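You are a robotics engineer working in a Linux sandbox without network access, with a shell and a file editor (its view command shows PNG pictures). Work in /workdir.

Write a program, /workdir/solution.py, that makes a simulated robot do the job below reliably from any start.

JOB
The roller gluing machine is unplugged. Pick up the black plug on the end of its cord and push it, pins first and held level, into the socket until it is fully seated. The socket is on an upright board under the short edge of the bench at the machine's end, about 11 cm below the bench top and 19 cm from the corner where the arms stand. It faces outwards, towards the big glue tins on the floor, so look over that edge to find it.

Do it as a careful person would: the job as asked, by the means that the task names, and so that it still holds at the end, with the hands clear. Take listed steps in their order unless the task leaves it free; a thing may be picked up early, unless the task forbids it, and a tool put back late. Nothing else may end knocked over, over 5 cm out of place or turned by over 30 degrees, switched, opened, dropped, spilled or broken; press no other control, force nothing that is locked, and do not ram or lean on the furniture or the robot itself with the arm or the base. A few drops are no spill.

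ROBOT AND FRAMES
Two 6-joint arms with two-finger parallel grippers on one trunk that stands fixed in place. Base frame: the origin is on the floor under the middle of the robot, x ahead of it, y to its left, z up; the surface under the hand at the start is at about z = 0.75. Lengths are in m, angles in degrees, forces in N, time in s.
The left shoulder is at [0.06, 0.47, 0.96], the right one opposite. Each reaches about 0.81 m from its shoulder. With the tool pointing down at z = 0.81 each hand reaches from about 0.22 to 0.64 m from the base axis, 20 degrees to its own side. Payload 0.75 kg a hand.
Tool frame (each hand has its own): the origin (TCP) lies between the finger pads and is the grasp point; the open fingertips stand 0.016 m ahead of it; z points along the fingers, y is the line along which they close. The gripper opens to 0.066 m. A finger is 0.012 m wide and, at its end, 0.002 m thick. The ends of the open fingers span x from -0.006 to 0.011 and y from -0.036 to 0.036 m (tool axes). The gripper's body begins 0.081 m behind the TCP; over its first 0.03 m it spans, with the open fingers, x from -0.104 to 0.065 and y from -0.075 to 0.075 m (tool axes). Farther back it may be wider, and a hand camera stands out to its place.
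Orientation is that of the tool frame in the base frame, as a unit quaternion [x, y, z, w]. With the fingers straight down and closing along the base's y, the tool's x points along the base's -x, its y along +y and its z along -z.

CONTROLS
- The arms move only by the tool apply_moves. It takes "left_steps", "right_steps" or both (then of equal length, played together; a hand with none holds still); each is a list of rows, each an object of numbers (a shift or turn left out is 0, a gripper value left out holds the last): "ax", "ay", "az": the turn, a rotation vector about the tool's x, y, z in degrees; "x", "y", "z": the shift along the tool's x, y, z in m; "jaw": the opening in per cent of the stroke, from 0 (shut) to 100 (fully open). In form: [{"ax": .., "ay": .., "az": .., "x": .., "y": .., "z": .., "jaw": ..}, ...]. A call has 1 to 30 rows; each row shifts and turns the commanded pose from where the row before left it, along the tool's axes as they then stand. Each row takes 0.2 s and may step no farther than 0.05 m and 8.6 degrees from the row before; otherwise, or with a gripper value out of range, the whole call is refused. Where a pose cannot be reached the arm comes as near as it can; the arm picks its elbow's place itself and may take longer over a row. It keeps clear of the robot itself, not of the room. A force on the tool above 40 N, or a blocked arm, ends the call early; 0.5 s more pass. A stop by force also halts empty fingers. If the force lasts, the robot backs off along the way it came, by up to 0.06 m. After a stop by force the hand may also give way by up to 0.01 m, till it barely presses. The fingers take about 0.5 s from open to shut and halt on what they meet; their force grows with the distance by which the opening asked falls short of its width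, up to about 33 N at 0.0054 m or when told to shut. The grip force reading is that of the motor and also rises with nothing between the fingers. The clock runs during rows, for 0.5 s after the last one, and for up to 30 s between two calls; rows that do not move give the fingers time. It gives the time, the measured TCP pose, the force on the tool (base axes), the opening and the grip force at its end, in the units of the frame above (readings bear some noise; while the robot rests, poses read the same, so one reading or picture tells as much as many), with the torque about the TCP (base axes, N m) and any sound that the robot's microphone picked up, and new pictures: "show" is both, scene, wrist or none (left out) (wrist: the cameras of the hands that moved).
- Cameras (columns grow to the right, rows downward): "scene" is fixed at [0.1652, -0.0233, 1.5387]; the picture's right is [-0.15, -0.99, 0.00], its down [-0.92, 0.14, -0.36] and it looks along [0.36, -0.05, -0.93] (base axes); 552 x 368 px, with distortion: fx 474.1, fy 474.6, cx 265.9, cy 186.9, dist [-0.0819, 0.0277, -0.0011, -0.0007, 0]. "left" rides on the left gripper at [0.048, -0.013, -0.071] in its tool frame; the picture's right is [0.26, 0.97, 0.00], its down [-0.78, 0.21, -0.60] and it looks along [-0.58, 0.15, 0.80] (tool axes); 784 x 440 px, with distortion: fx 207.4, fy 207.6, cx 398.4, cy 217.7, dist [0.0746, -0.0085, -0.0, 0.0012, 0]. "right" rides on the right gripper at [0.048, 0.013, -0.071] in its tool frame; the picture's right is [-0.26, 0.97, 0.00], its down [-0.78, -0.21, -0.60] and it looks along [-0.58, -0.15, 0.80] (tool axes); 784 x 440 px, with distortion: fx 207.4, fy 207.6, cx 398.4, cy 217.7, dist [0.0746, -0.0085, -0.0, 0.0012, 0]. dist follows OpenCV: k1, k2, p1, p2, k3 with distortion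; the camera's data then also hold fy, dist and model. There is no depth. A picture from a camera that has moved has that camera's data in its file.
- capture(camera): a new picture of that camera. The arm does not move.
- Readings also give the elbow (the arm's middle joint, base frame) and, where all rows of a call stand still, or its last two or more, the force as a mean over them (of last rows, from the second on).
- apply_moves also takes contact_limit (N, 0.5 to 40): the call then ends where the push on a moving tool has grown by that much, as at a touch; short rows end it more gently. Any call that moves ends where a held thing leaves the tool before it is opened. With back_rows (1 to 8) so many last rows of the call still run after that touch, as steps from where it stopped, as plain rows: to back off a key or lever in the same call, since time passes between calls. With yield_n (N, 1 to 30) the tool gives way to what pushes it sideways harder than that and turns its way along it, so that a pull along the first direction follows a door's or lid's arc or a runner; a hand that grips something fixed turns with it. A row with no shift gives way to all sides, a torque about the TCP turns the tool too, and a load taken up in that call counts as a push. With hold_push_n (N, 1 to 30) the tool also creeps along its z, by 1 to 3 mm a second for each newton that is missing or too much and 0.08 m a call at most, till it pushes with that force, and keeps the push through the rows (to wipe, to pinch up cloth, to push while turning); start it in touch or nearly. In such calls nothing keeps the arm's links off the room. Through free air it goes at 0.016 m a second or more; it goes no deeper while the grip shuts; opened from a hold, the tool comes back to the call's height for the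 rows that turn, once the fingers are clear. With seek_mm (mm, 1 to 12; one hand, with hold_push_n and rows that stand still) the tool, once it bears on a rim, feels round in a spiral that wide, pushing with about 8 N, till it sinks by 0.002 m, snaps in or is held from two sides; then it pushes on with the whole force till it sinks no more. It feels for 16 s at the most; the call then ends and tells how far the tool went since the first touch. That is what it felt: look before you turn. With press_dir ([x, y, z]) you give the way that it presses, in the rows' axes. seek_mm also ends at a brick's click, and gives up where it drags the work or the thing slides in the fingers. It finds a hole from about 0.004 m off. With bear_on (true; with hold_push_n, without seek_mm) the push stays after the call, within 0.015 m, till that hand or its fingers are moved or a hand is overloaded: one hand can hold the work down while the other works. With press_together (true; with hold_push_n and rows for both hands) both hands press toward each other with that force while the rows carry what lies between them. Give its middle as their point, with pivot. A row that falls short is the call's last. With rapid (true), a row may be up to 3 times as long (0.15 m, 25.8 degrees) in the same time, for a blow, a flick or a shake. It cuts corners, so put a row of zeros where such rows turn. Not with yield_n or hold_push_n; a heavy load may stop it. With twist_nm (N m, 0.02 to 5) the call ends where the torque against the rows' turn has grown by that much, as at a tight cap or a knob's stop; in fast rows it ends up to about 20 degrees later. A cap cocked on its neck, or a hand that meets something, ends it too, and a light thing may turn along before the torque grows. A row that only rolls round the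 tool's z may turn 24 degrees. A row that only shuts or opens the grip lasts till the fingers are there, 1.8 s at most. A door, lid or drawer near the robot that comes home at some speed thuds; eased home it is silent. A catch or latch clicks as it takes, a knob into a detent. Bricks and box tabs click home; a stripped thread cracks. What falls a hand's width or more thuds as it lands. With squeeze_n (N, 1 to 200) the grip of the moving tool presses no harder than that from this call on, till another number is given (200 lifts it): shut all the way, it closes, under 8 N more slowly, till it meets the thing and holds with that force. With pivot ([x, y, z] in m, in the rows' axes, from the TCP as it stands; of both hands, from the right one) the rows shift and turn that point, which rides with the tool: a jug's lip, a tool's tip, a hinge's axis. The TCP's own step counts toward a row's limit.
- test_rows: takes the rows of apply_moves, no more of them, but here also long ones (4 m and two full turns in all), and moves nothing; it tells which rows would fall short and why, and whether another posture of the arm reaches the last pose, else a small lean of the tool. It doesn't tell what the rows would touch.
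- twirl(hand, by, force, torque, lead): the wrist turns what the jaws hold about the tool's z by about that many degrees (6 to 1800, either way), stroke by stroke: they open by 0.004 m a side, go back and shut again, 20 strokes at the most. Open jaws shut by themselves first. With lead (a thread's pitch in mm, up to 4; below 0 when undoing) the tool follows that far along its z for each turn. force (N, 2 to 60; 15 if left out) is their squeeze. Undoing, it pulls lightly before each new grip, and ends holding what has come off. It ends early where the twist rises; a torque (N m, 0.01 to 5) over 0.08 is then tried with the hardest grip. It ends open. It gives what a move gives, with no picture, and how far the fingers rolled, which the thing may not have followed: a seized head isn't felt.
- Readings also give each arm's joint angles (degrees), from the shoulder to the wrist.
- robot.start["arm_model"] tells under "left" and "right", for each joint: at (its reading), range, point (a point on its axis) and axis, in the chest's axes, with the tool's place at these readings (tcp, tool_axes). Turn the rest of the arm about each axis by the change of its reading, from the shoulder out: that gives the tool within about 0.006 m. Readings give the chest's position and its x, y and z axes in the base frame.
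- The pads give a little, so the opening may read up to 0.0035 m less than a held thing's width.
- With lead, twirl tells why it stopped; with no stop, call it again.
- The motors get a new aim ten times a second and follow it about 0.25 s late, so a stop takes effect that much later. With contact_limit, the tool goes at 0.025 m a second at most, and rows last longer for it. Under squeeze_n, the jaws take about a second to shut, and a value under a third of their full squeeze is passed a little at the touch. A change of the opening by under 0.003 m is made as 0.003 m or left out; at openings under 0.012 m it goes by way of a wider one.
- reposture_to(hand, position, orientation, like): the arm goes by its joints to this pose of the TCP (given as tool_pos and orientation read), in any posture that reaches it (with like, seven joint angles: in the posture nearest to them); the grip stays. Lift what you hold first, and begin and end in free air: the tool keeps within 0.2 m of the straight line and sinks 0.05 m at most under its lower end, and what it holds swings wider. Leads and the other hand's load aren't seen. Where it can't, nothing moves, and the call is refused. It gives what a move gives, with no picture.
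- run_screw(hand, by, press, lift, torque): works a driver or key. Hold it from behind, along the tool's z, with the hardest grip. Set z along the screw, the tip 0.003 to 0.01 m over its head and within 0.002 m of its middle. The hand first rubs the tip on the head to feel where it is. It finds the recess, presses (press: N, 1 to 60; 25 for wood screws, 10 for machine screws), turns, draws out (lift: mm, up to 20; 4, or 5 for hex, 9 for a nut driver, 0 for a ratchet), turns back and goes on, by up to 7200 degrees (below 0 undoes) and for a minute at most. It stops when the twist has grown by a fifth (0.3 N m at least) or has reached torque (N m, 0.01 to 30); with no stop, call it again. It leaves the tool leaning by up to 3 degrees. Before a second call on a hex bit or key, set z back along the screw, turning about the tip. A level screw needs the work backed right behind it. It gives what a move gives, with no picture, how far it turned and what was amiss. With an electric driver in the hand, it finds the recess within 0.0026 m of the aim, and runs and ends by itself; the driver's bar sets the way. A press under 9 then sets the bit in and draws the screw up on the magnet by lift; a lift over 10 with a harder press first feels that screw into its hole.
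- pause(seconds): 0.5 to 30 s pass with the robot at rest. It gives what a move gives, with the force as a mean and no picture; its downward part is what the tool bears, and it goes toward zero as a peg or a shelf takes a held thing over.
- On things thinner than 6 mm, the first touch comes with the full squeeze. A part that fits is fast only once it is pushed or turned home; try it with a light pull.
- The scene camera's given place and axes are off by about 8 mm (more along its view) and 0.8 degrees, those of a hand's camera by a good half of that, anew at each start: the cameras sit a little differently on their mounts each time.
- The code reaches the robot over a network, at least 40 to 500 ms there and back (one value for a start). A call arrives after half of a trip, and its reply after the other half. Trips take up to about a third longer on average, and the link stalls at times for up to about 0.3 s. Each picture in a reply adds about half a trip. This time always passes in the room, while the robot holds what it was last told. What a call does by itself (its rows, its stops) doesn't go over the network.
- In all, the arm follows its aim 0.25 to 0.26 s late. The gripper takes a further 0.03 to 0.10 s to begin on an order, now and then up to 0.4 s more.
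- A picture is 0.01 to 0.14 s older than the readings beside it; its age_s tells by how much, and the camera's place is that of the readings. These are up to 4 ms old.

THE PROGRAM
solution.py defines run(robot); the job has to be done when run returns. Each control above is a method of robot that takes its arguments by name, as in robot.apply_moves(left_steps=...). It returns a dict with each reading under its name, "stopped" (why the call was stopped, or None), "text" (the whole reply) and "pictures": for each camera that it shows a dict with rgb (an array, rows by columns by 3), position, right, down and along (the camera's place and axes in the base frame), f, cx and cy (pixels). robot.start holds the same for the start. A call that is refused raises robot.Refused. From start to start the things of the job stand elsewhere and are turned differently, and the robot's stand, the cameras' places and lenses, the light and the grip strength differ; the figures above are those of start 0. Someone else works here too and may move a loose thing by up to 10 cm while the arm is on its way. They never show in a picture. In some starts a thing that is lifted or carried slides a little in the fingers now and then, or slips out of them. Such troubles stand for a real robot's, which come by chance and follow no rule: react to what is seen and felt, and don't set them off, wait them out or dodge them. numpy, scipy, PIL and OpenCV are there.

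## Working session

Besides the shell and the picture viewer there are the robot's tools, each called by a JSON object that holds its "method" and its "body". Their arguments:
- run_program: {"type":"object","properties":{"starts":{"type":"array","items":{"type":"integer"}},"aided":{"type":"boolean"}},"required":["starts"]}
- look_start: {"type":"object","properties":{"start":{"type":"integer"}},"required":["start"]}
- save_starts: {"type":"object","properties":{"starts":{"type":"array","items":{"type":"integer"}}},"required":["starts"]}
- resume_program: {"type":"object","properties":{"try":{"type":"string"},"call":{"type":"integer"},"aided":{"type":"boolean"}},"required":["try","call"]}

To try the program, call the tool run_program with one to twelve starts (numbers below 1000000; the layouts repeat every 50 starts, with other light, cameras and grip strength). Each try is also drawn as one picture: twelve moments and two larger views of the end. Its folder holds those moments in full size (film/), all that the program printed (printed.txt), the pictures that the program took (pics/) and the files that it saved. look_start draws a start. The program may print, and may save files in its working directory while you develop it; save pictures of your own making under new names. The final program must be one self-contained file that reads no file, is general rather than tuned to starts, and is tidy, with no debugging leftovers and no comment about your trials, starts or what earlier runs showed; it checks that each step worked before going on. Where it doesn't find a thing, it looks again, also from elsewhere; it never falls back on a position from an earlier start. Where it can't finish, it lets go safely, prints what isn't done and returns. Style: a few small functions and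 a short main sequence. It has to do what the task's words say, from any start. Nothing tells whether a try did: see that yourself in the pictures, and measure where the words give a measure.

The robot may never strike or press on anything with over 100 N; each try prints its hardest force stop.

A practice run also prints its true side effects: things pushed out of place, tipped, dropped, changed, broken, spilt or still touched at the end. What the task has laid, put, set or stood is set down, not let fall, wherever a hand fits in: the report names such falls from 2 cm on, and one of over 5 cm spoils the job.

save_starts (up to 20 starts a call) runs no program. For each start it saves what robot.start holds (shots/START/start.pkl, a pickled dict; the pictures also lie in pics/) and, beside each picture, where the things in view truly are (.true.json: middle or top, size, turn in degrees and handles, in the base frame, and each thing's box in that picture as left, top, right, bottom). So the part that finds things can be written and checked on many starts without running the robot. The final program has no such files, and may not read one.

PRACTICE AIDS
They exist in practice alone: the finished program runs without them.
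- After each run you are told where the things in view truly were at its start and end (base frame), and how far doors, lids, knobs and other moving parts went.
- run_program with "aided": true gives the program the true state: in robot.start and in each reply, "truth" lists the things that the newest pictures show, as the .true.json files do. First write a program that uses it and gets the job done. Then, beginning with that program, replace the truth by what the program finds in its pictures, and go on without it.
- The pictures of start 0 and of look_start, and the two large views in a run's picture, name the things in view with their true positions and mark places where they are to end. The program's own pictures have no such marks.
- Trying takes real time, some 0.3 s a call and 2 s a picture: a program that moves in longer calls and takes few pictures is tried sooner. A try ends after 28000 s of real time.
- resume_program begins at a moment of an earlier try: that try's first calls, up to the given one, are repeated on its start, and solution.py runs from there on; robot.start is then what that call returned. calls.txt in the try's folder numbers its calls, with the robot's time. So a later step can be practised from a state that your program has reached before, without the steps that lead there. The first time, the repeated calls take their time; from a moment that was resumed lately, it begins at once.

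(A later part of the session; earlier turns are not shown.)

```bash
cd /workdir; cat > dev/brief.sh <<'E'
#!/bin/sh
# arm lines, tips and stops from a given step on
sed -n "/$2/,\$p" runs/$1*/debug.txt | grep -v "^c[0-9]* t.* \(tips\|socket\) 0" | sed -e 's/^c[0-9]* t[0-9]* #\([0-9]*\) [a-z_>]* plug \([0-9.]*\) .*s) /      #\1 \2 /' -e 's/>go>reach//; s/>reach//; s/ left p\[[^]]*\]//; s/{.stride.: [0-9.]*}//' | cut -c1-170
E
chmod +x dev/brief.sh; dev/brief.sh 021_start0 "tips \["
```

```text
   tips [-1.4 -3.3 13. ] [-0.3  0.1  0.5]
  c36 start_pins q[  38.7   62.    76.    83.5   11.5 -102.5] lag[ 0.   0.5  0.   2.  -0.4 -2. ] w9.5 F[-7.6  8.1 10.9] 
      #27 0.84 T[529.  39. 640.] y4.0 t91
   tips [0.7 0.8 7.5] [ 0.5 -2.6  0.4]
  c38 start_pins q[  38.3   62.6   74.8   80.9   13.5 -101.6] lag[-0.3  0.6 -0.2  0.7  0.3 -1.3] w9.5 F[-8.7  5.3 11.2] 
      #29 0.85 T[529.  35. 640.] y2.0 t91
   tips [-0.   0.3  4.2] [-0.7 -0.8  0.2]
  c40 start_pins q[ 38.6  63.2  73.   73.3  14.2 -94.5] lag[ 0.1  0.4  0.1  1.8 -0.1 -1.9] w9.5 F[-8.9  6.9 11.4] 
      #31 0.83 T[528.  31. 639.] y1.0 t90
   tips [-1.5  1.6  0.1] [-0.   0.1  0.8]
  c42 start_pins q[ 38.4  62.8  73.8  76.2  13.7 -97.3] lag[-0.3 -2.3  0.8  1.8 -0.3 -2.2] w9.5 F[  9.6  -6.8 -16.3] 
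      #33 0.85 T[530.  34. 641.] y2.0 t91
   tips [ 0.3 -0.2  3. ] [-0.  -0.5  0.2]
  c44 start_pins q[ 38.8  63.1  73.2  75.2  13.7 -96.1] lag[ 0.   0.5 -0.3  0.2  0.1 -0.5] w9.5 F[-10.1   7.7  10.4] 
      #35 0.85 T[528.  30. 639.] y1.0 t90
   tips [-1.6  1.1 -0.6] [-0.1 -0.4  0.4]
  c46 start_pins q[ 38.3  63.1  73.3  75.1  14.4 -96.7] lag[-0.3 -2.6  0.9  0.9 -0.  -1.2] w9.5 F[ 10.6  -9.2 -16.7] 
      #37 0.85 T[530.  34. 640.] y1.0 t91
   tips [0.7 0.8 2.6] [-0.  -0.4  0.5]
  c48 start_pins q[ 38.5  63.3  72.8  75.2  14.3 -97.7] lag[ 0.2  0.5 -0.1 -0.  -0.6 -0.2] w9.5 F[-9.6  7.4 10.3] 
      #39 0.86 T[530.  30. 640.] y0.0 t90
   tips [0.2 0.1 0.6] [-0.6  0.9 -0.4]
  c50 start_pins q[ 39.3  63.4  71.8  68.8  13.4 -90.3] lag[ 0.2  0.5 -0.   0.2 -0.7 -0.5] w9.5 F[-8.6  7.8 10.2] 
      #41 0.83 T[530.  27. 640.] y1.0 t89
   tips [ 0.   0.5 -2.8] [-0.2  0.1 -0.3]
  c52 start_pins q[ 39.4  63.8  70.5  63.2  13.9 -84.7] lag[ 0.4  0.6 -0.1  0.6 -0.2 -0.7] w9.5 F[-10.8  11.5  11.7] 
      #43 0.84 T[530.  25. 640.] y1.0 t89
   tips [ 0.5  1.2 -6.4] [1.9 0.7 0.7]
  c54 start_pins q[ 39.3  63.9  71.6  75.5  13.3 -96.1] lag[ 0.5  0.4  0.9  3.1 -0.7 -2.8] w9.5 F[1.7 3.8 6.8] 
      #45 0.83 T[530.  24. 640.] y1.0 t89
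   tips [ 0.5  1.1 -7.5] [1.9 0.6 1.3]
  c56 start_pins q[  39.4   64.    73.4   93.    12.6 -113.3] lag[ 0.6  0.6  0.6  1.5 -0.6 -0.9] w9.5 F[-0.3  5.8  8.4] 
      #47 0.84 T[530.  24. 640.] y0.0 t90
   tips [ 0.5  0.8 -7.9] [0.4 1.5 1.2]
  c58 start_pins q[  40.3   63.8   74.6  106.6   10.6 -125.1] lag[ 0.5 -2.4  0.6  1.2 -0.1 -1.4] w9.7 F[  7.9  -4.3 -15. ] 
      #49 0.82 T[531.  22. 640.] y-1.0 t90
   tips [ 1.   0.7 -9.2] [0.1 1.1 0.2]
  c60 start_pins q[  40.9   63.8   74.6  111.9    9.4 -129.3] lag[ 0.6 -2.4  0.7  1.8 -0.2 -1.4] w9.7 F[  6.2  -1.7 -12.7] 
      #51 0.84 T[531.  22. 641.] y-2.0 t88
   tips [ 0.3  0.9 -9.5] [2.1 3.  0.9]
  c62 start_pins q[  41.9   63.8   76.5  140.3    9.6 -154.6] lag[ 0.4  0.7  0.7  2.4  0.9 -2.1] w9.5 F[-6.9 11.  16.1] 
      #53 0.83 T[531.  21. 641.] y-3.0 t88
  c64 press_home>grip q[  42.2   64.2   76.5  140.2    9.9 -154.3] lag[ 0.1  0.2  0.7  2.4  0.6 -2.4] w29.5 F[-6.1  7.8 11.2] {'jaw': 45, 'rest': 2}
      #55 0.74 T[530.  22. 639.] y-1.0 t92
   tips [-0.7 -0.  -9.4] [-2.5  3.6  2.2]
  c66 press_home q[  40.1   59.1   87.5  149.4   15.6 -165.3] lag[-0.3 -2.1  0.9  1.5  0.5 -1.5] w29.5 F[ 10.3 -10.1 -13.2] 
  c67 press_home>grip q[  40.    59.    87.7  150.    15.7 -165.4] lag[-0.2 -2.   0.7  0.9  0.3 -1.5] w0.0 F[ 10.5  -9.7 -13.6] {'jaw': 0, 'rest': 2}
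      #57 0.84 T[530.  22. 639.] y-1.0 t92
   tips [-0.2  0.2 -9.6] [-2.7  3.3  1.6]
  !! 69 press_home>drive stopped in row 9 (left hand): the force on the tool passed its limit at 51 N (the readings are from after the stop); the commanded pose is now th
  c69 press_home q[ 38.5  62.4  76.6  77.6  15.2 -97.9] lag[0. 0. 0. 0. 0. 0.] w0.5 F[ 5.5 -3.  -0.9] 
      #59 0.85 T[530.  21. 639.] y-1.0 t93
   tips [ -0.7   1.1 -10.6] [-3.1  1.2 -0.6]
  !! 71 press_home>drive stopped in row 4 (left hand): the force on the tool passed its limit at 40 N (the readings are from after the stop); the commanded pose is now th
  c71 press_home q[ 37.8  65.6  71.4  59.6  16.6 -80.4] lag[0. 0. 0. 0. 0. 0.] w0.0 F[ 12.5  -9.1 -13.5] 
  c72 press_home>press q[ 38.1  65.5  69.9  54.6  16.5 -75.9] lag[ 0.4 -0.1 -0.8 -0.2 -0.  -0.1] w0.0 F[-0.5  1.5 -8.4] {'rest': 2}
      #61 0.85 T[530.  21. 640.] y-1.0 t91
   tips 5 [  1.    2.4 -12.2] [-2.5  0.8  0.3] finger [-0.4 -4.3 34.3]
  c74 press_home>press q[ 38.8  65.1  70.6  56.1  12.9 -77.4] lag[ 0.9 -0.4  0.2  2.4 -0.2 -2.6] w0.0 F[ 13.5  -5.  -15.4] {'rest': 2}
      #63 0.86 T[530.  20. 641.] y-1.0 t88
   tips 5 [ 0.1 -0.9 -9.8] [-1.2  1.6 -0.2] finger [ 5.3 -9.6 34.4]
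  c76 press_home>press q[ 38.8  65.1  71.   60.6  12.1 -81.3] lag[ 1.6 -0.3 -0.1  2.3 -0.1 -2. ] w0.0 F[ 11.8   0.6 -12.5] {'rest': 2}
      #65 0.87 T[530.  20. 641.] y-2.0 t87
   tips 8 [  0.7   0.5 -11.9] [ 1.1  1.9 -0.2] finger [  7.5 -10.9  32.3]
  c78 press_home>press q[ 38.7  65.1  71.6  66.7  11.8 -86.9] lag[ 2.3 -0.4 -0.5  2.8  0.2 -2.4] w0.0 F[  9.3   6.4 -10.1] {'rest': 2}
      #67 0.87 T[530.  20. 641.] y-2.0 t87
   tips 12 [  0.2  -0.6 -10.2] [ 0.1  2.  -0.2] finger [  7.1 -10.8  33.5]
  c80 press_home>press q[ 39.2  65.1  71.3  62.   11.7 -82. ] lag[ 2.6 -0.5 -0.9  0.8  0.6 -0.9] w0.0 F[ 4.6 10.4 -6.9] {'rest': 2}
      #69 0.85 T[530.  18. 640.] y2.0 t89
   tips 16 [  0.1   0.  -13.4] [0.  0.2 0.1] finger [  4.4 -10.   31.1]
  c82 press_home>press q[ 39.4  65.1  70.8  58.5  11.7 -79.2] lag[ 3.4 -0.6 -1.1  3.1  0.4 -1.9] w0.0 F[-0.1 18.1 -3.1] {'rest': 2}
      #71 0.85 T[530.  17. 641.] y1.0 t88
   tips 20 [  0.4  -0.1 -14. ] [0.  0.3 0. ] finger [  5.  -10.6  30. ]
  c84 press_home>press q[ 39.5  65.1  70.7  57.3  11.7 -77.6] lag[ 4.3 -0.8 -1.5  3.6  0.5 -2.4] w0.0 F[-0.1 22.2 -1.2] {'rest': 2}
      #73 0.85 T[530.  17. 641.] y1.0 t88
   tips 25 [  0.4  -0.6 -13.9] [-0.6  0.2 -0. ] finger [  5.  -10.7  29.8]
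  c86 press_home>press q[ 39.3  65.1  70.8  59.8  11.8 -80.6] lag[ 5.2 -1.1 -1.7  3.4  0.4 -1.7] w0.0 F[ 4.8 25.  -3.2] {'rest': 2}
      #75 0.85 T[530.  17. 641.] y1.0 t88
   tips 30 [  0.9   0.3 -14.7] [ 0.3 -0.2 -0.2] finger [  5.2 -11.4  29.8]
  c88 press_home>press q[ 39.2  65.2  70.6  60.   12.1 -80.3] lag[ 6.2 -1.2 -1.9  4.1  0.6 -2.8] w0.0 F[ 3.1 29.6 -0.6] {'rest': 2}
      #77 0.86 T[530.  17. 641.] y1.0 t88
   tips 35 [  0.8   0.  -14.6] [ 0.2  0.3 -0.3] finger [  6.  -12.1  29.6]
  !! 90 press_home>drive stopped in row 5 (left hand): the force on the tool passed its limit at 40 N (the readings are from after the stop); the commanded pose is now th
  c90 press_home q[ 39.8  64.7  73.7  70.2  11.8 -90.8] lag[0. 0. 0. 0. 0. 0.] w0.0 F[-6.3  4.6  4.3] 
      #79 0.83 T[530.  16. 640.] y2.0 t90
   tips [  0.7   0.5 -15.2] [-0.2 -0.7  0.3]
```

```bash
cd /workdir && cat build.sh && cat src/a_geometry.py && cat src/b_vision.py
```

```text
#!/bin/sh
cd /workdir; cat src/a_geometry.py src/b_vision.py src/c_arm.py src/d_job.py > solution.py
[ "$1" = final ] || cat $1 src/z_debug.py >> solution.py
python -c "import ast;ast.parse(open('solution.py').read())"
import itertools

import cv2
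import numpy as np
from scipy.spatial.transform import Rotation

MM = 0.001


# ---------------------------------------------------------------- poses (4 x 4 matrices)

def pose(axes=np.eye(3), origin=(0, 0, 0)):
    return np.vstack([np.column_stack([axes, origin]), [0, 0, 0, 1]])


def shift(x=0, y=0, z=0):
    return pose(origin=(x, y, z))


def turn(x=0, y=0, z=0):
    return pose(Rotation.from_rotvec((x, y, z), degrees=True).as_matrix())


def aim(z, x):
    """The turn whose z axis is z and whose x axis is nearest to x."""
    z, y = unit(z), unit(np.cross(z, x))
    return pose(np.column_stack([np.cross(y, z), y, z]))


def unit(v):
    return np.asarray(v) / (np.linalg.norm(v, axis=-1, keepdims=True) + 1e-12)


def inv(a):
    return np.linalg.inv(a)


def carry(a, points):
    return np.asarray(points) @ a[:3, :3].T + a[:3, 3]


def between(a, b):
    """The shift and the turn (degrees) that lead from a to b, in a's axes."""
    d = inv(a) @ b
    return np.r_[d[:3, 3], Rotation.from_matrix(d[:3, :3]).as_rotvec(degrees=True)]


def moved(a, by):
    return a @ shift(*by[:3]) @ turn(*by[3:])


# ---------------------------------------------------------------- shapes (convex parts, as points)

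def rounded(corners, radius):
    k = np.arange(150) + 0.5
    z, angle = 1 - k / 75, 2.39996 * k
    ball = np.column_stack([np.sqrt(1 - z * z) * np.cos(angle), np.sqrt(1 - z * z) * np.sin(angle), z])
    return (np.array(corners, float)[:, None] + radius * ball).reshape(-1, 3) * MM


def block(x, y, z, radius):
    return rounded(list(itertools.product(*[(a + radius, b - radius) for a, b in (x, y, z)])), radius)


def ring(centre, radius, axis):
    angle = np.linspace(0, 2 * np.pi, 24, endpoint=False)
    circle = radius * np.column_stack([np.cos(angle), np.sin(angle), 0 * angle])
    return (np.roll(circle, axis + 1, 1) + centre) * MM


def fingers(width, front, back, margin=0):
    """The two wedges of a gripper between two depths (mm) along the tool's z."""
    tip, root = np.array([-2.2, 7.9, 0.35, 2.0]), np.array([-17.7, 17.6, 4.35, 20.4])
    cuts = [(tip + (root - tip) * (16 - z) / 46 + margin * np.array([-1, 1, -1, 1]), z) for z in (front, back)]
    return [np.array([(x, side * (width / 2 / MM + y), z) for cut, z in cuts for x in cut[:2] for y in cut[2:]]) * MM
            for side in (1, -1)]


# A shape lists its parts with a weight for their outlines: above 0 for a dark part, below 0 for a bright one.
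# The plug's origin is the middle of its body, its pins point along -z and its cord along -y.
# The socket's origin is the middle of its face, and its z points out of the face.
BODY = block((-18, 18), (-20, 20), (-12, 12), 6)
BOOT = np.vstack([ring((0, y, 0), 5.5, 1) for y in (-18, -35.5)])
PINS = [rounded([(x, 0, -12), (x, 0, -28.7)], 2.3) for x in (-9.5, 9.5)]
PLUG = [(BODY, 1), (BOOT, 1)]
SOCKET = [(block((-42, 42), (-42, 42), (-9.5, 0), 3), -0.5)] + [(ring((x, 0, 0.4), 2.65, 2), 3) for x in (-9.5, 9.5)]
HAND = block((-110, 75), (-85, 85), (-230, 20), 5)
BENCH = 0.75


# ---------------------------------------------------------------- seeing

class View:
    """A picture, the camera that took it, and the fitting of outlines to its edges."""

    def __init__(self, picture, place=None):
        axes = np.column_stack([picture[k] for k in ("right", "down", "along")])
        self.place = pose(axes, picture["position"]) if place is None else place
        self.lens = np.array([[picture["f"], 0, picture["cx"]], [0, picture["fy"], picture["cy"]], [0, 0, 1]])
        self.dist = np.array(picture["dist"], float)
        self.rgb = np.asarray(picture["rgb"], np.float32)
        self.grey = self.rgb @ np.float32([0.45, 0.45, 0.1])
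        self.level = cv2.GaussianBlur(self.grey, (0, 0), 5) + 15
        self.size = np.array(self.grey.shape[::-1])
        self.hidden = np.zeros(self.grey.shape, np.uint8)

    def pixels(self, points):
        p = carry(inv(self.place), points)
        xy = p[:, :2] / np.maximum(p[:, 2:], 0.2 * np.linalg.norm(p, axis=1, keepdims=True))
        r2 = np.minimum((xy * xy).sum(1, keepdims=True), 4)
        xy = xy * (1 + self.dist[0] * r2 + self.dist[1] * r2 * r2) + r2 * self.dist[3:1:-1] \
            + 2 * xy * (xy @ self.dist[3:1:-1])[:, None]
        return xy * self.lens.diagonal()[:2] + self.lens[:2, 2]

    def rays(self, pixels):
        xy = cv2.undistortPoints(np.float64(pixels).reshape(-1, 1, 2), self.lens, self.dist)[:, 0]
        return np.column_stack([xy, np.ones(len(xy))]) @ self.place[:3, :3].T

    def on_plane(self, pixels, axis, level):
        rays, eye = self.rays(pixels), self.place[:3, 3]
        return eye + rays * ((level - eye[axis]) / rays[:, axis, None])

    def cover(self, parts, margin=0):
        mask = np.zeros(self.grey.shape, np.uint8)
        for part in parts:
            hull = np.int32(np.round(cv2.convexHull(np.float32(self.pixels(part)))))
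            cv2.fillConvexPoly(mask, hull, 1)
            if margin:
                cv2.polylines(mask, [hull], True, 1, 2 * margin)
        return mask

    def outline(self, shape, at):
        """Points on the shape's outline (own frame), their outward normals in the picture, and their signs."""
        found, hulls = [], []
        for part, sign in shape:
            uv = self.pixels(carry(at, part))
            k = cv2.convexHull(np.float32(uv), returnPoints=False)[:, 0]
            hulls.append(uv[k])
            if sign is not None:
                k = np.r_[k, k[0]]
                run = np.r_[0, np.cumsum(np.linalg.norm(np.diff(uv[k], axis=0), axis=1))]
                s = np.arange(0, run[-1], 2.0)
                on, ahead, behind = (np.column_stack([np.interp((s + d) % run[-1], run, c)
                                                      for c in np.column_stack([uv[k], part[k]]).T])
                                     for d in (0, 1, -1))
                normal = unit((ahead - behind)[:, 1::-1] * (1, -1))
                found.append(np.column_stack([on, normal, np.full(len(s), sign), np.full(len(s), len(hulls) - 1)]))
        found = np.vstack(found)
        found = found[np.all((found[:, :2] > 3) & (found[:, :2] < self.size - 4), axis=1)]
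        for i, hull in enumerate(hulls):
            sides = unit((np.roll(hull, -1, 0) - hull)[:, ::-1] * (1, -1))
            outside = (found[:, :2] @ sides.T - (hull * sides).sum(1)).max(1) > 1.5
            found = found[outside | (found[:, 8] == i) | (found[:, 7] * (shape[i][1] or 0) < 0)]
        found = found[self.hidden[np.int32(found[:, 1]), np.int32(found[:, 0])] == 0]
        return found[:, 2:5], found[:, 5:7], found[:, 7]

    def slopes(self, blur):
        soft = cv2.GaussianBlur(self.grey, (0, 0), blur)
        return np.dstack(np.gradient(soft)[::-1]) * (blur + 0.7) / self.level[..., None]

    @staticmethod
    def edges(slopes, uv, normal, sign):
        """How strongly the picture brightens outwards (sign 1), darkens (-1) or does either (0) at uv[point, k]."""
        rise = (cv2.remap(slopes, np.float32(uv), None, cv2.INTER_LINEAR) * normal[:, None]).sum(2)
        return rise * np.sign(sign)[:, None]

    def search(self, shape, guesses, reach, keep=4):
        """Slides each guess across the picture by up to reach pixels; gives the best poses."""
        slopes, ranked = self.slopes(1.8), []
        steps = np.array(list(itertools.product(np.arange(-reach, reach + 1, 2.0), repeat=2)))
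        for at in guesses:
            points, normal, sign = (a[::2] for a in self.outline(shape, at))
            if len(points) > 8:
                uv = self.pixels(carry(at, points))[:, None] + steps
                score = np.abs(sign) @ np.tanh(self.edges(slopes, uv, normal, sign) / 0.15) / (np.abs(sign).sum() + 8)
                here = self.pixels([at[:3, 3]])[0]
                rays = unit(self.rays([here, here + steps[score.argmax()]]))
                slide = (rays[1] - rays[0]) * np.linalg.norm(at[:3, 3] - self.place[:3, 3])
                ranked.append((score.max(), shift(*slide) @ at))
        return [at for _, at in sorted(ranked, key=lambda r: -r[0])[:keep]]

    def fit(self, shape, at, prior, doubt, widths=(3, 3, 2, 2, 1.5, 1.5, 1, 1)):
        """Draws the outline on to the edges, held to prior with the doubt (m, degrees); gives a score and the pose."""
        slopes, across = self.slopes(0.7), np.arange(-8, 8.1, 0.25)
        stiffness, tiny = np.diag(1 / np.square(doubt)), np.array([1e-5] * 3 + [1e-2] * 3)
        for width in widths:
            points, normal, sign = self.outline(shape, at)
            if len(points) < 10:
                return 0, at
            uv = self.pixels(carry(at, points))
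            edge = np.maximum(self.edges(slopes, uv[:, None] + across[:, None] * normal[:, None], normal, sign), 0)
            peak = np.zeros_like(edge)
            peak[:, 1:-1] = np.tanh(edge[:, 1:-1] / 0.12) ** 2 * (edge[:, 1:-1] > edge[:, :-2]) * (edge[:, 1:-1] >= edge[:, 2:])
            jac = np.column_stack([((self.pixels(carry(moved(at, d), points)) - uv) * normal).sum(1)
                                   for d in np.diag(tiny)]) / tiny
            step = np.zeros(6)
            for _ in range(4):
                like = peak * np.exp(-0.5 * ((across - (jac @ step)[:, None]) / width) ** 2)
                like *= np.abs(sign)[:, None] / (like.sum(1, keepdims=True) + 0.25)
                weight = like.sum(1)[:, None] / (4 * width ** 2)
                step = np.linalg.solve(jac.T @ (weight * jac) + stiffness,
                                       jac.T @ (like @ across) / (4 * width ** 2) + stiffness @ between(at, prior))
            at = moved(at, step)
        agree = (np.sqrt(peak) * np.exp(-0.5 * (across - (jac @ step)[:, None]) ** 2)).max(1)
        return np.abs(sign) @ agree / (np.abs(sign).sum() + 10), at

    def find(self, shape, guess, spread, doubt, turns=(np.eye(4),)):
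        """The best fit within spread (m) of the guess, tried with each of the turns: its score and its pose."""
        sight = guess[:3, 3] - self.place[:3, 3]
        far = np.linalg.norm(sight)
        depths = 0.03 * np.arange(-int(spread / far / 0.03), int(spread / far / 0.03) + 1)
        guesses = [shift(*sight * depth) @ guess @ other for depth in depths for other in turns]
        starts = self.search(shape, guesses, 2 * np.ceil(0.6 * spread / far * self.lens[0, 0]), keep=6)
        fits = [self.fit(shape, at, at, [spread] * 3 + list(doubt)) for at in starts]
        return max(fits, key=lambda fit: fit[0], default=(0, guess))

    def from_above(self, low, high, level):
        """A map of the level plane between two corners, 2 mm a pixel: its points and how wood-like each looks."""
        x, y = np.meshgrid(np.arange(low[0], high[0], 2 * MM), np.arange(low[1], high[1], 2 * MM))
        points = np.dstack([x, y, np.full(x.shape, level)])
        uv = np.float32(self.pixels(points.reshape(-1, 3)).reshape(*x.shape, 2))
        logs = np.log(cv2.GaussianBlur(self.rgb, (0, 0), 0.8) + 12)
        woody = np.minimum(logs[..., 1], np.log(180)) + 2 * (logs[..., 0] - logs[..., 2])
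        woody[self.hidden > 0] = np.nan
        return points, cv2.remap(np.float32(woody), uv, None, cv2.INTER_NEAREST, borderValue=np.nan)


def dark_spots(view):
    """Places on the bench where a dark, plug-sized thing has bare wood round it, the likeliest first."""
    points, woody = view.from_above((0.15, -0.5), (0.75, 0.22), BENCH + 0.025)

    def round_about(radius):
        angles = np.linspace(0, 2 * np.pi, 24, endpoint=False)
        steps = np.int32(np.round(radius * np.column_stack([np.cos(angles), np.sin(angles)])))
        return np.sort([np.roll(woody, step, (0, 1)) for step in steps], axis=0)

    score = np.nan_to_num(round_about(21)[7] - np.maximum(round_about(6)[20], round_about(2)[20]))
    score[np.isnan(round_about(21)[17])] = 0
    score = cv2.GaussianBlur(score, (0, 0), 2)
    peaks = (score == cv2.dilate(score, np.ones((31, 31)))) & (score > 0.15)
    return points[peaks][np.argsort(-score[peaks])]
```

```bash
cd /workdir && cat src/c_arm.py && cat src/d_job.py && cat src/z_debug.py
```

```text
# ---------------------------------------------------------------- moving

STIFFNESS = np.array([2.8, 3.2, 4.0, 1.5, 2.0, 1.0])    # N m for each degree that a joint is off its aim
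SAG = np.array([0.1, 0.9, -0.15, 0, 0.25, 0])                   # degrees by which a joint rests beyond its aim
FRICTION = np.array([0.25, 1.35, 0.35, 0.35, 0.4, 0.3])   # degrees of aim that pass before a joint follows
JOINTS = [0, 1, 3, 4, 5, 6]


class Chain:
    """The kinematics of one arm."""

    def __init__(self, start, side):
        model = start["arm_model"][side]
        chest = pose(np.transpose(start["chest axes"]), start["chest position"])
        self.zero = np.array(model["at"])[JOINTS]
        self.low, self.high = np.array(model["range"])[JOINTS].T
        self.axes = unit(np.array(model["axis"])[JOINTS] @ chest[:3, :3].T)
        self.points = carry(chest, model["point"])[JOINTS]
        self.end = chest @ pose(Rotation.from_matrix(np.transpose(model["tool_axes"])).as_matrix(), model["tcp"])

    def forward(self, joints):
        """The tool's pose and the Jacobian."""
        link, axes, points = np.eye(4), [], []
        spins = Rotation.from_rotvec(self.axes * (joints - self.zero)[:, None], degrees=True).as_matrix()
        for axis, point, spin in zip(self.axes, self.points, spins):
            axes.append(link[:3, :3] @ axis)
            points.append(carry(link, point))
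            link = link @ pose(spin, point - spin @ point)
        tool = link @ self.end
        return tool, np.vstack([np.cross(axes, tool[:3, 3] - points).T, np.transpose(axes)])

    def solve(self, goal, joints):
        """The joints near the given ones that put the tool at goal, or None."""
        for _ in range(60):
            tool, jac = self.forward(joints)
            miss = np.r_[goal[:3, 3] - tool[:3, 3], Rotation.from_matrix(goal[:3, :3] @ tool[:3, :3].T).as_rotvec()]
            if np.abs(miss).max() < 1e-5:
                return joints
            step = np.degrees(np.linalg.solve(jac.T @ jac + 1e-5 * np.eye(6), jac.T @ miss))
            joints = joints + step * min(1, 20 / np.abs(step).max())
            joints[2] = max(joints[2], 3)
        return None

    def postures(self, goal):
        """All elbow-up postures for goal within the joints' ranges."""
        heading = np.degrees(np.arctan2(*(goal[:3, 3] - self.points[0])[1::-1]))
        here = np.degrees(np.arctan2(*(self.end[:3, 3] - self.points[0])[1::-1]))
        first = self.solve(goal, np.array([self.zero[0] + self.axes[0, 2] * (heading - here), 40, 70, 0, 50, 0]))
        if first is None:
            return []
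        both = [first, first * (1, 1, 1, 1, -1, 1) + (0, 0, 0, 180, 0, 180)]
        both = [(joints + 180) % 360 - 180 for joints in both]
        return [joints for joints in both if np.all((self.low < joints) & (joints < self.high))]


class Trouble(Exception):
    """A step did not work."""


class Arm(Chain):
    """One arm: moves planned in its joints, with their friction allowed for, and its hand's camera."""

    def __init__(self, robot, side):
        super().__init__(robot.start, side)
        self.robot, self.side = robot, side
        self.lead = np.array([FRICTION, -FRICTION]) - SAG
        self.mount, self.mount_score = None, 0
        self.note(robot.start)
        self.sent = self.joints

    def note(self, reply):
        self.reply = reply
        self.tool = pose(Rotation.from_quat(reply[self.side + "_orientation"]).as_matrix(), reply[self.side + "_tool_pos"])
        self.width = reply[self.side + "_width"]
        angles = np.array(reply[self.side + "_joint angles"], float)[JOINTS]
        joints = self.solve(self.tool, angles)
        self.joints = angles if joints is None else joints

    def drive(self, aims, jaw=None, rest=0, stride=0.04, **options):
        """Leads the joints' aims straight to new ones; tells whether the move ran to its end."""
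        aims = np.clip(aims, self.low + 0.05, self.high - 0.05)
        for count in itertools.count(1):
            path = [self.forward(joints)[0] for joints in np.linspace(self.sent, aims, count + 1)]
            steps = np.array([between(a, b) for a, b in zip(path, path[1:])])
            if np.all(np.linalg.norm(steps.reshape(-1, 2, 3), axis=2) < (stride, 7.5)):
                break
        rows = [dict(zip(("x", "y", "z", "ax", "ay", "az"), map(float, step))) for step in steps] + [{}] * rest
        if jaw is not None:
            rows[0]["jaw"] = jaw
        for part in np.array_split(rows, (len(rows) + 29) // 30):
            self.note(self.robot.apply_moves(**{self.side + "_steps": list(part)}, **options))
            if self.reply["stopped"] or "out of reach" in self.reply["text"]:
                self.sent = self.joints
                return False
        self.sent = aims
        return True

    def joints_for(self, goal):
        joints = self.solve(goal, self.joints)
        if joints is None:
            raise Trouble(f"the {self.side} arm cannot reach where it has to go")
        return joints

    def reach(self, joints, **options):
        """One move to these joints, aiming past them by what each joint is known to lag."""
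        before, miss = self.joints, joints - self.joints
        done = self.drive(np.where(np.abs(miss) < 0.08, self.sent, joints + np.where(miss > 0, *self.lead)), **options)
        lag = np.clip(self.sent - self.joints, -2 * FRICTION - SAG, 2 * FRICTION - SAG)
        for lead, way in zip(self.lead, (1, -1)) if done else ():
            learnt = np.where(way * (self.joints - before) > 0.1, (lead + lag) / 2, way * np.maximum(way * lead, way * lag))
            lead[:] = np.where(way * miss > 0.08, learnt, lead)
        return done

    def go(self, goal, within=1.0, **options):
        """Moves the tool to goal and, given a tolerance (m), corrects it till it rests that near."""
        joints = self.joints_for(goal)
        for _ in range(5):
            if not self.reach(joints, **options):
                return False
            if np.linalg.norm(between(self.tool, goal)[:3]) < within:
                break
        return True

    def press(self, goal, force, **options):
        """Aims the joints so that the tool, held up near goal, pushes with the force (N, base axes)."""
        joints = self.joints_for(goal)
        torques = self.forward(joints)[1][:3].T @ force
        return self.drive(joints - SAG + torques / STIFFNESS, rest=2, **options)

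    def grip(self, jaw):
        self.drive(self.sent, jaw=jaw, rest=2)

    def look(self):
        """A picture from the hand. Open fingertips in it show how the camera really sits on the hand."""
        self.drive(self.sent, show="wrist")
        view = View(self.reply["pictures"][self.side])
        if self.width > 0.06 and self.mount_score < 0.88:
            tips = [(part, 1) for part in fingers(self.width, 16, -20)]
            tips += [(part, None) for part in fingers(self.width, -19, -20)]
            score, seen = view.find(tips, self.tool, 0.016, (0.3, 0.3, 0.3))
            if score > self.mount_score:
                self.mount, self.mount_score = inv(seen) @ view.place, score
        if self.mount is not None:
            view.place = self.tool @ self.mount
        view.hidden = view.cover([carry(self.tool, part) for part in fingers(self.width, 16, -60)], 3)
        return view


# ---------------------------------------------------------------- the job

FACING = turn(x=-90)                                   # the socket faces +y; a plug turned like this has its cord up
HAND_OVER = turn(z=195)                                # the plug upright, its cord towards the left hand
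RIGHT_REST = shift(0.33, -0.45, 1.0) @ turn(y=180)


def body_grip(lean, side, flip):
    """The right tool in the plug's frame: across the body from behind, leaning away from the cord."""
    return shift(0, 0.004, -0.006) @ turn(x=-lean) @ turn(y=side) @ aim((0, 0, -1), (0, flip, 0)) @ shift(-0.003, 0, -0.016)


def boot_grip(rise=50, swing=30):
    """The left tool in the plug's frame: across the cord's boot, slanting towards the body."""
    along = (turn(y=-swing) @ turn(x=rise))[:3, :3] @ (0, 0, -1)
    return shift(0, -0.0235, 0) @ aim(along, (0, 1, 0)) @ shift(-0.008, 0, -0.016)


def left_posture(left, goal):
    return left.solve(goal, np.array([44, 50, 74, 75, 44, 110.0]))


def find_socket(left):
    for x, y, z in ((0.46, 0.13, 0.75), (0.40, 0.13, 0.71), (0.52, 0.13, 0.71)):
        left.reach(left_posture(left, shift(x, y, z) @ turn(x=-15) @ HAND_OVER @ boot_grip()))
        view = left.look()
        guesses = [shift(x, y, BENCH - 0.11) @ FACING for x in np.arange(0.33, 0.64, 0.025) for y in np.arange(-0.12, 0.12, 0.015)]
        fits = [view.find(SOCKET, at, 0.015, (5, 5, 5)) for at in view.search(SOCKET, guesses, 16, keep=3)]
        score, socket = max(fits, key=lambda fit: fit[0])
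        if score > 0.55:
            return socket
    raise Trouble("the socket was not found")


def find_plug(robot, arms):
    view = View(robot.capture(camera="scene")["pictures"]["scene"])
    view.hidden = view.cover([carry(arm.tool, HAND) for arm in arms])
    turns = [turn(z=yaw) @ turn(x=tilt) for yaw in range(0, 360, 20) for tilt in (0, 35)]
    fits = [view.find(PLUG, shift(*spot), 0.008, (15, 3, 10), turns) for spot in dark_spots(view)[:4]]
    score, plug = max(fits, key=lambda fit: fit[0], default=(0, None))
    if score < 0.5:
        raise Trouble("the plug was not found")
    return plug


def heading(at):
    return np.degrees(np.arctan2(at[1, 0], at[0, 0]))


def strain(arm, joints):
    """How hard a posture is on the arm: 0 when it is well within its reach."""
    return max(0, 14 - joints[2]) + 3 * max(0, joints[1] - 67) + max(0, 15 - joints[4]) + max(0, abs(joints[5]) - 165)


def choose_grip(right, plug, meeting):
    """The body grip that suits both the plug's place and the hand-over, and unwinds the cord between them."""
    unwind = heading(meeting) % 360 - ((heading(plug) + 30) % 360 - 30)
    choices = []
    for lean, side, flip in itertools.product((-10, 0, 10, 20, 30, 45), (0, -8, 8, -16, 16), (1, -1)):
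        grip = body_grip(lean, side, flip)
        for take, give in itertools.product(right.postures(plug @ grip), right.postures(meeting @ body_grip(lean, 0, flip))):
            spin = (give - take) @ (1, 0, 0, 0, 0, -1)
            slant = np.degrees(np.arccos(-(plug @ grip)[2, 2]))
            cost = 3 * (strain(right, take) + strain(right, give)) + abs(side) + max(0, 20 - lean) + 0.2 * abs(lean - 25) \
                + max(0, slant - 30) + 30 * (abs(spin - unwind) > 180) + 2 * (flip > 0)
            choices.append((cost, grip, take, give))
    if not choices:
        raise Trouble("the plug is out of reach")
    return min(choices, key=lambda choice: choice[0])[1:]


def pick_up(right, plug, meeting):
    grip, take, give = choose_grip(right, plug, meeting)
    right.reach(right.solve(plug @ grip @ shift(z=-0.07), take), jaw=100)
    turns = [turn(z=yaw) @ turn(x=tilt) for yaw in (-12, 0, 12) for tilt in (-15, 0, 15)]
    score, plug = right.look().find(PLUG, plug, 0.035, (15, 4, 10), turns)
    if score < 0.55:
        raise Trouble("the plug is not where it was seen")
    grip, take, give = choose_grip(right, plug, meeting)
    right.reach(right.solve(plug @ grip @ shift(z=-0.035), take))
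    score, plug = right.look().find(PLUG, plug, 0.012, (8, 4, 6))
    if score < 0.55:
        raise Trouble("the plug is not where it was seen")
    right.go(plug @ grip, within=0.002, stride=0.015)
    right.look().find(PLUG, plug, 0.006, (8, 4, 6))
    right.grip(0)
    if not 0.03 < right.width < 0.04:
        raise Trouble("the plug was not gripped")
    if not (right.go(shift(z=0.03) @ right.tool, stride=0.015) and right.reach(give, stride=0.02)):
        raise Trouble("the plug was not carried")
    return right.tool @ inv(grip), grip


def hand_over(right, left, plug, grip):
    shape = PLUG + [(carry(grip, part), None) for part in fingers(0.036, 16, -60, 1.5)]
    left.reach(left_posture(left, plug @ boot_grip() @ shift(z=-0.07)))
    turns = [turn(z=yaw) @ turn(x=tilt) for yaw in (-7, 0, 7) for tilt in (-14, 0, 14)]
    score, plug = left.look().find(shape, plug, 0.035, (12, 6, 6), turns)
    if score < 0.5:
        raise Trouble("the left hand does not see the plug")
    left.go(plug @ boot_grip() @ shift(z=-0.025), within=0.003, jaw=45)
    score, plug = left.look().find(shape, plug, 0.008, (6, 6, 6))
    left.go(plug @ boot_grip(), within=0.001, stride=0.01)
    score, plug = left.look().find(shape, plug, 0.004, (4, 4, 4))
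    left.grip(0)
    score, plug = left.look().find(shape, plug, 0.004, (4, 4, 4))
    right.grip(100)
    right.go(right.tool @ shift(z=-0.06))
    right.reach(right.postures(RIGHT_REST)[0])
    score, plug = left.look().find(PLUG, plug, 0.006, (8, 8, 8), [turn(y=a) for a in (-12, 0, 12)])
    return inv(left.tool) @ plug


def bring_to_socket(left, held, socket):
    above = shift(0, 0.07, 0.16) @ socket @ inv(held)
    left.reach(left.solve(above, np.array([38, 33, 95, 46, 20, -61.0])), stride=0.02)
    held = inv(left.tool) @ left.look().find(PLUG, left.tool @ held, 0.006, (8, 8, 8))[1]
    left.go(socket @ shift(0, -0.04, 0.09) @ inv(held), stride=0.02)
    plug, socket = sight(left, left.tool @ held, socket, 0.004, 0.03)
    for rise, gap in ((0.015, 0.06), (0.005, 0.045)):
        held = inv(left.tool) @ plug
        left.go(socket @ shift(0, -rise, gap) @ inv(held), stride=0.01)
        plug, socket = sight(left, left.tool @ held, socket, 0.004, 0.01)
    return plug, socket


def sight(left, plug, socket, plug_spread=0.004, socket_spread=0.004):
    view = left.look()
    score, plug = view.find(PLUG, plug, plug_spread, (4, 4, 4))
    view.hidden |= view.cover([carry(plug, part) for part in [BODY, BOOT] + PINS], 3)
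    score, socket = view.find(SOCKET, socket, socket_spread, (3, 3, 3))
    return plug, socket


def pin_tips(plug, socket):
    return carry(inv(socket) @ plug, (0, 0, -0.031))


def start_pins(left, plug, socket):
    for _ in range(14):
        tips, held = pin_tips(plug, socket), inv(left.tool) @ plug
        _p('   tips', tips * 1000, between(socket, plug)[3:])
        if tips[2] < -0.010:
            break
        off = np.linalg.norm(tips[:2])
        gap = max(0.003, tips[2] - 0.006) if tips[2] > 0.005 or (off > 0.0013 and tips[2] > -0.002) else tips[2] - 0.004
        left.go(socket @ shift(z=0.031 + gap) @ inv(held), stride=0.01)
        plug, socket = sight(left, left.tool @ held, socket)
    return plug, socket


def press_home(left, plug, socket):
    left.grip(45)
    plug, socket = sight(left, plug, socket)
    _p('   tips', pin_tips(plug, socket) * 1000, between(socket, plug)[3:])
    left.go(shift(-0.015, 0.035, 0.005) @ left.tool, stride=0.01)
    left.grip(0)
    poke = turn(y=-30) @ turn(x=50) @ aim((0, 0, -1), (0, 1, 0))
    poke = pose(boot_grip()[:3, :3]) @ shift(0.002, 0, -0.016)
    for gap in (0.012, 0.004):
        plug, socket = sight(left, plug, socket, 0.008, 0.008)
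        _p('   tips', pin_tips(plug, socket) * 1000, between(socket, plug)[3:])
        back = carry(inv(socket) @ plug, (0, 0, 0.012))[2]
        left.go(socket @ shift(z=back + gap) @ poke, within=0.002, stride=0.01)
    for force in (5, 5, 8, 12, 16, 20, 25, 30, 35):
        depth = (inv(socket) @ left.tool @ inv(poke))[2, 3]
        done = left.press(socket @ shift(z=depth - 0.001) @ poke, -force * socket[:3, 2])
        heard = left.reply.get("heard")
        plug, socket = sight(left, plug, socket)
        _p('   tips', force, pin_tips(plug, socket) * 1000, between(socket, plug)[3:], 'finger', (inv(socket) @ left.tool @ inv(poke))[:3, 3] * 1000)
        if heard or not done:
            break
    left.go(shift(-0.01, 0.04, 0.02) @ left.tool, stride=0.01)
    plug, socket = sight(left, plug, socket, 0.008, 0.008)
    _p('   tips', pin_tips(plug, socket) * 1000, between(socket, plug)[3:])


def run(robot):
    left, right = Arm(robot, "left"), Arm(robot, "right")
    right.reach(right.postures(RIGHT_REST)[0])
    socket = find_socket(left)
    meeting = shift(socket[0, 3] - 0.06, socket[1, 3] - 0.10, BENCH + 0.07) @ HAND_OVER
    plug, grip = pick_up(right, find_plug(robot, (left, right)), meeting)
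    held = hand_over(right, left, plug, grip)
    plug, socket = start_pins(left, *bring_to_socket(left, held, socket))
    press_home(left, plug, socket)


# ======== DEBUG (not part of the final program)
import pickle, sys, time, traceback
np.set_printoptions(precision=1, suppress=True, linewidth=220)
_F = open('debug.txt', 'w')
def _p(*a): print(*a, file=_F, flush=True)
LOG = []; STATE = dict(calls=0, truth={}, n=0, t=0)
def _ypr(T): return np.round(Rotation.from_matrix(T[:3,:3]).as_euler('ZXY',degrees=True),1)
def _tr():
    t = STATE['truth'].get('roller gluing machine plug')
    return '' if t is None else f"T{np.round(np.array(t['centre'])*1000)} y{t['yaw']} t{t['tilt']}"
class _Spy:
    def __init__(s, robot):
        s._r = robot; s.start = robot.start; s.Refused = robot.Refused; s._see(robot.start)
    def _see(s, r):
        STATE['t'] = r.get('time_s') or STATE['t']
        for t in r.get('truth') or []: STATE['truth'][t['name']] = t
    def __getattr__(s, name):
        def f(**k):
            r = getattr(s._r, name)(**k); STATE['calls'] += 1; s._see(r); STATE['reply'] = r
            if r['stopped'] or 'out of reach' in r['text'] or r.get('heard'):
                _p('  !!', STATE['calls'], _who(), r['stopped'], r.get('heard'), [l[:150] for l in r['text'].split('\n') if 'reach' in l])
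            return r
        return f
def _who():
    return '>'.join(f.name for f in traceback.extract_stack() if f.filename == traceback.extract_stack()[-1].filename and f.name not in ('run','_run','f','_who','_find','_drive','_look','<listcomp>','<genexpr>'))
_find0, _drive0, _look0, _run = View.find, Arm.drive, Arm.look, run
def _find(self, shape, guess, *a, **k):
    t0 = time.process_time(); score, at = _find0(self, shape, guess, *a, **k)
    name = 'socket' if shape[0][0] is SOCKET[0][0] else 'plug' if shape[0][0] is BODY else 'tips'
    d = between(guess, at) * ([1000] * 3 + [1] * 3)
    _p(f"c{STATE['calls']} t{STATE['t']:.0f} #{len(LOG)} {_who()} {name} {score:.2f} at {at[:3,3]*1000} {_ypr(at)} d {d} ({time.process_time()-t0:.1f}s)", _tr() if name == 'plug' else '')
    LOG.append(dict(name=name, who=_who(), picture=self._pic, place=self.place.copy(), hidden=np.packbits(self.hidden > 0), shape=shape, guess=guess, args=(a, k), at=at, score=score, call=STATE['calls'], truth=dict(STATE['truth']), reply={k: v for k, v in STATE['reply'].items() if k != 'pictures'}))
    return score, at
_init0 = View.__init__
def _init(self, picture, *a): _init0(self, picture, *a); self._pic = picture
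def _drive(self, aims, **k):
    ok = _drive0(self, aims, **k); r = self.reply
    if k.get("show") is None: _p(f"  c{STATE['calls']} {_who()} {self.side} p{self.tool[:3,3]*1000} q{self.joints} lag{self.sent-self.joints} w{self.width*1000:.1f} F{np.array(r.get(self.side+'_mean force') or r[self.side+'_force'])}", k or '')
    return ok
View.find, Arm.drive, View.__init__ = _find, _drive, _init
def run(robot):
    try: _run(_Spy(robot))
    except Exception: _p(traceback.format_exc()); print(traceback.format_exc()[-300:])
    pickle.dump(LOG, open('log.pkl', 'wb'))
```

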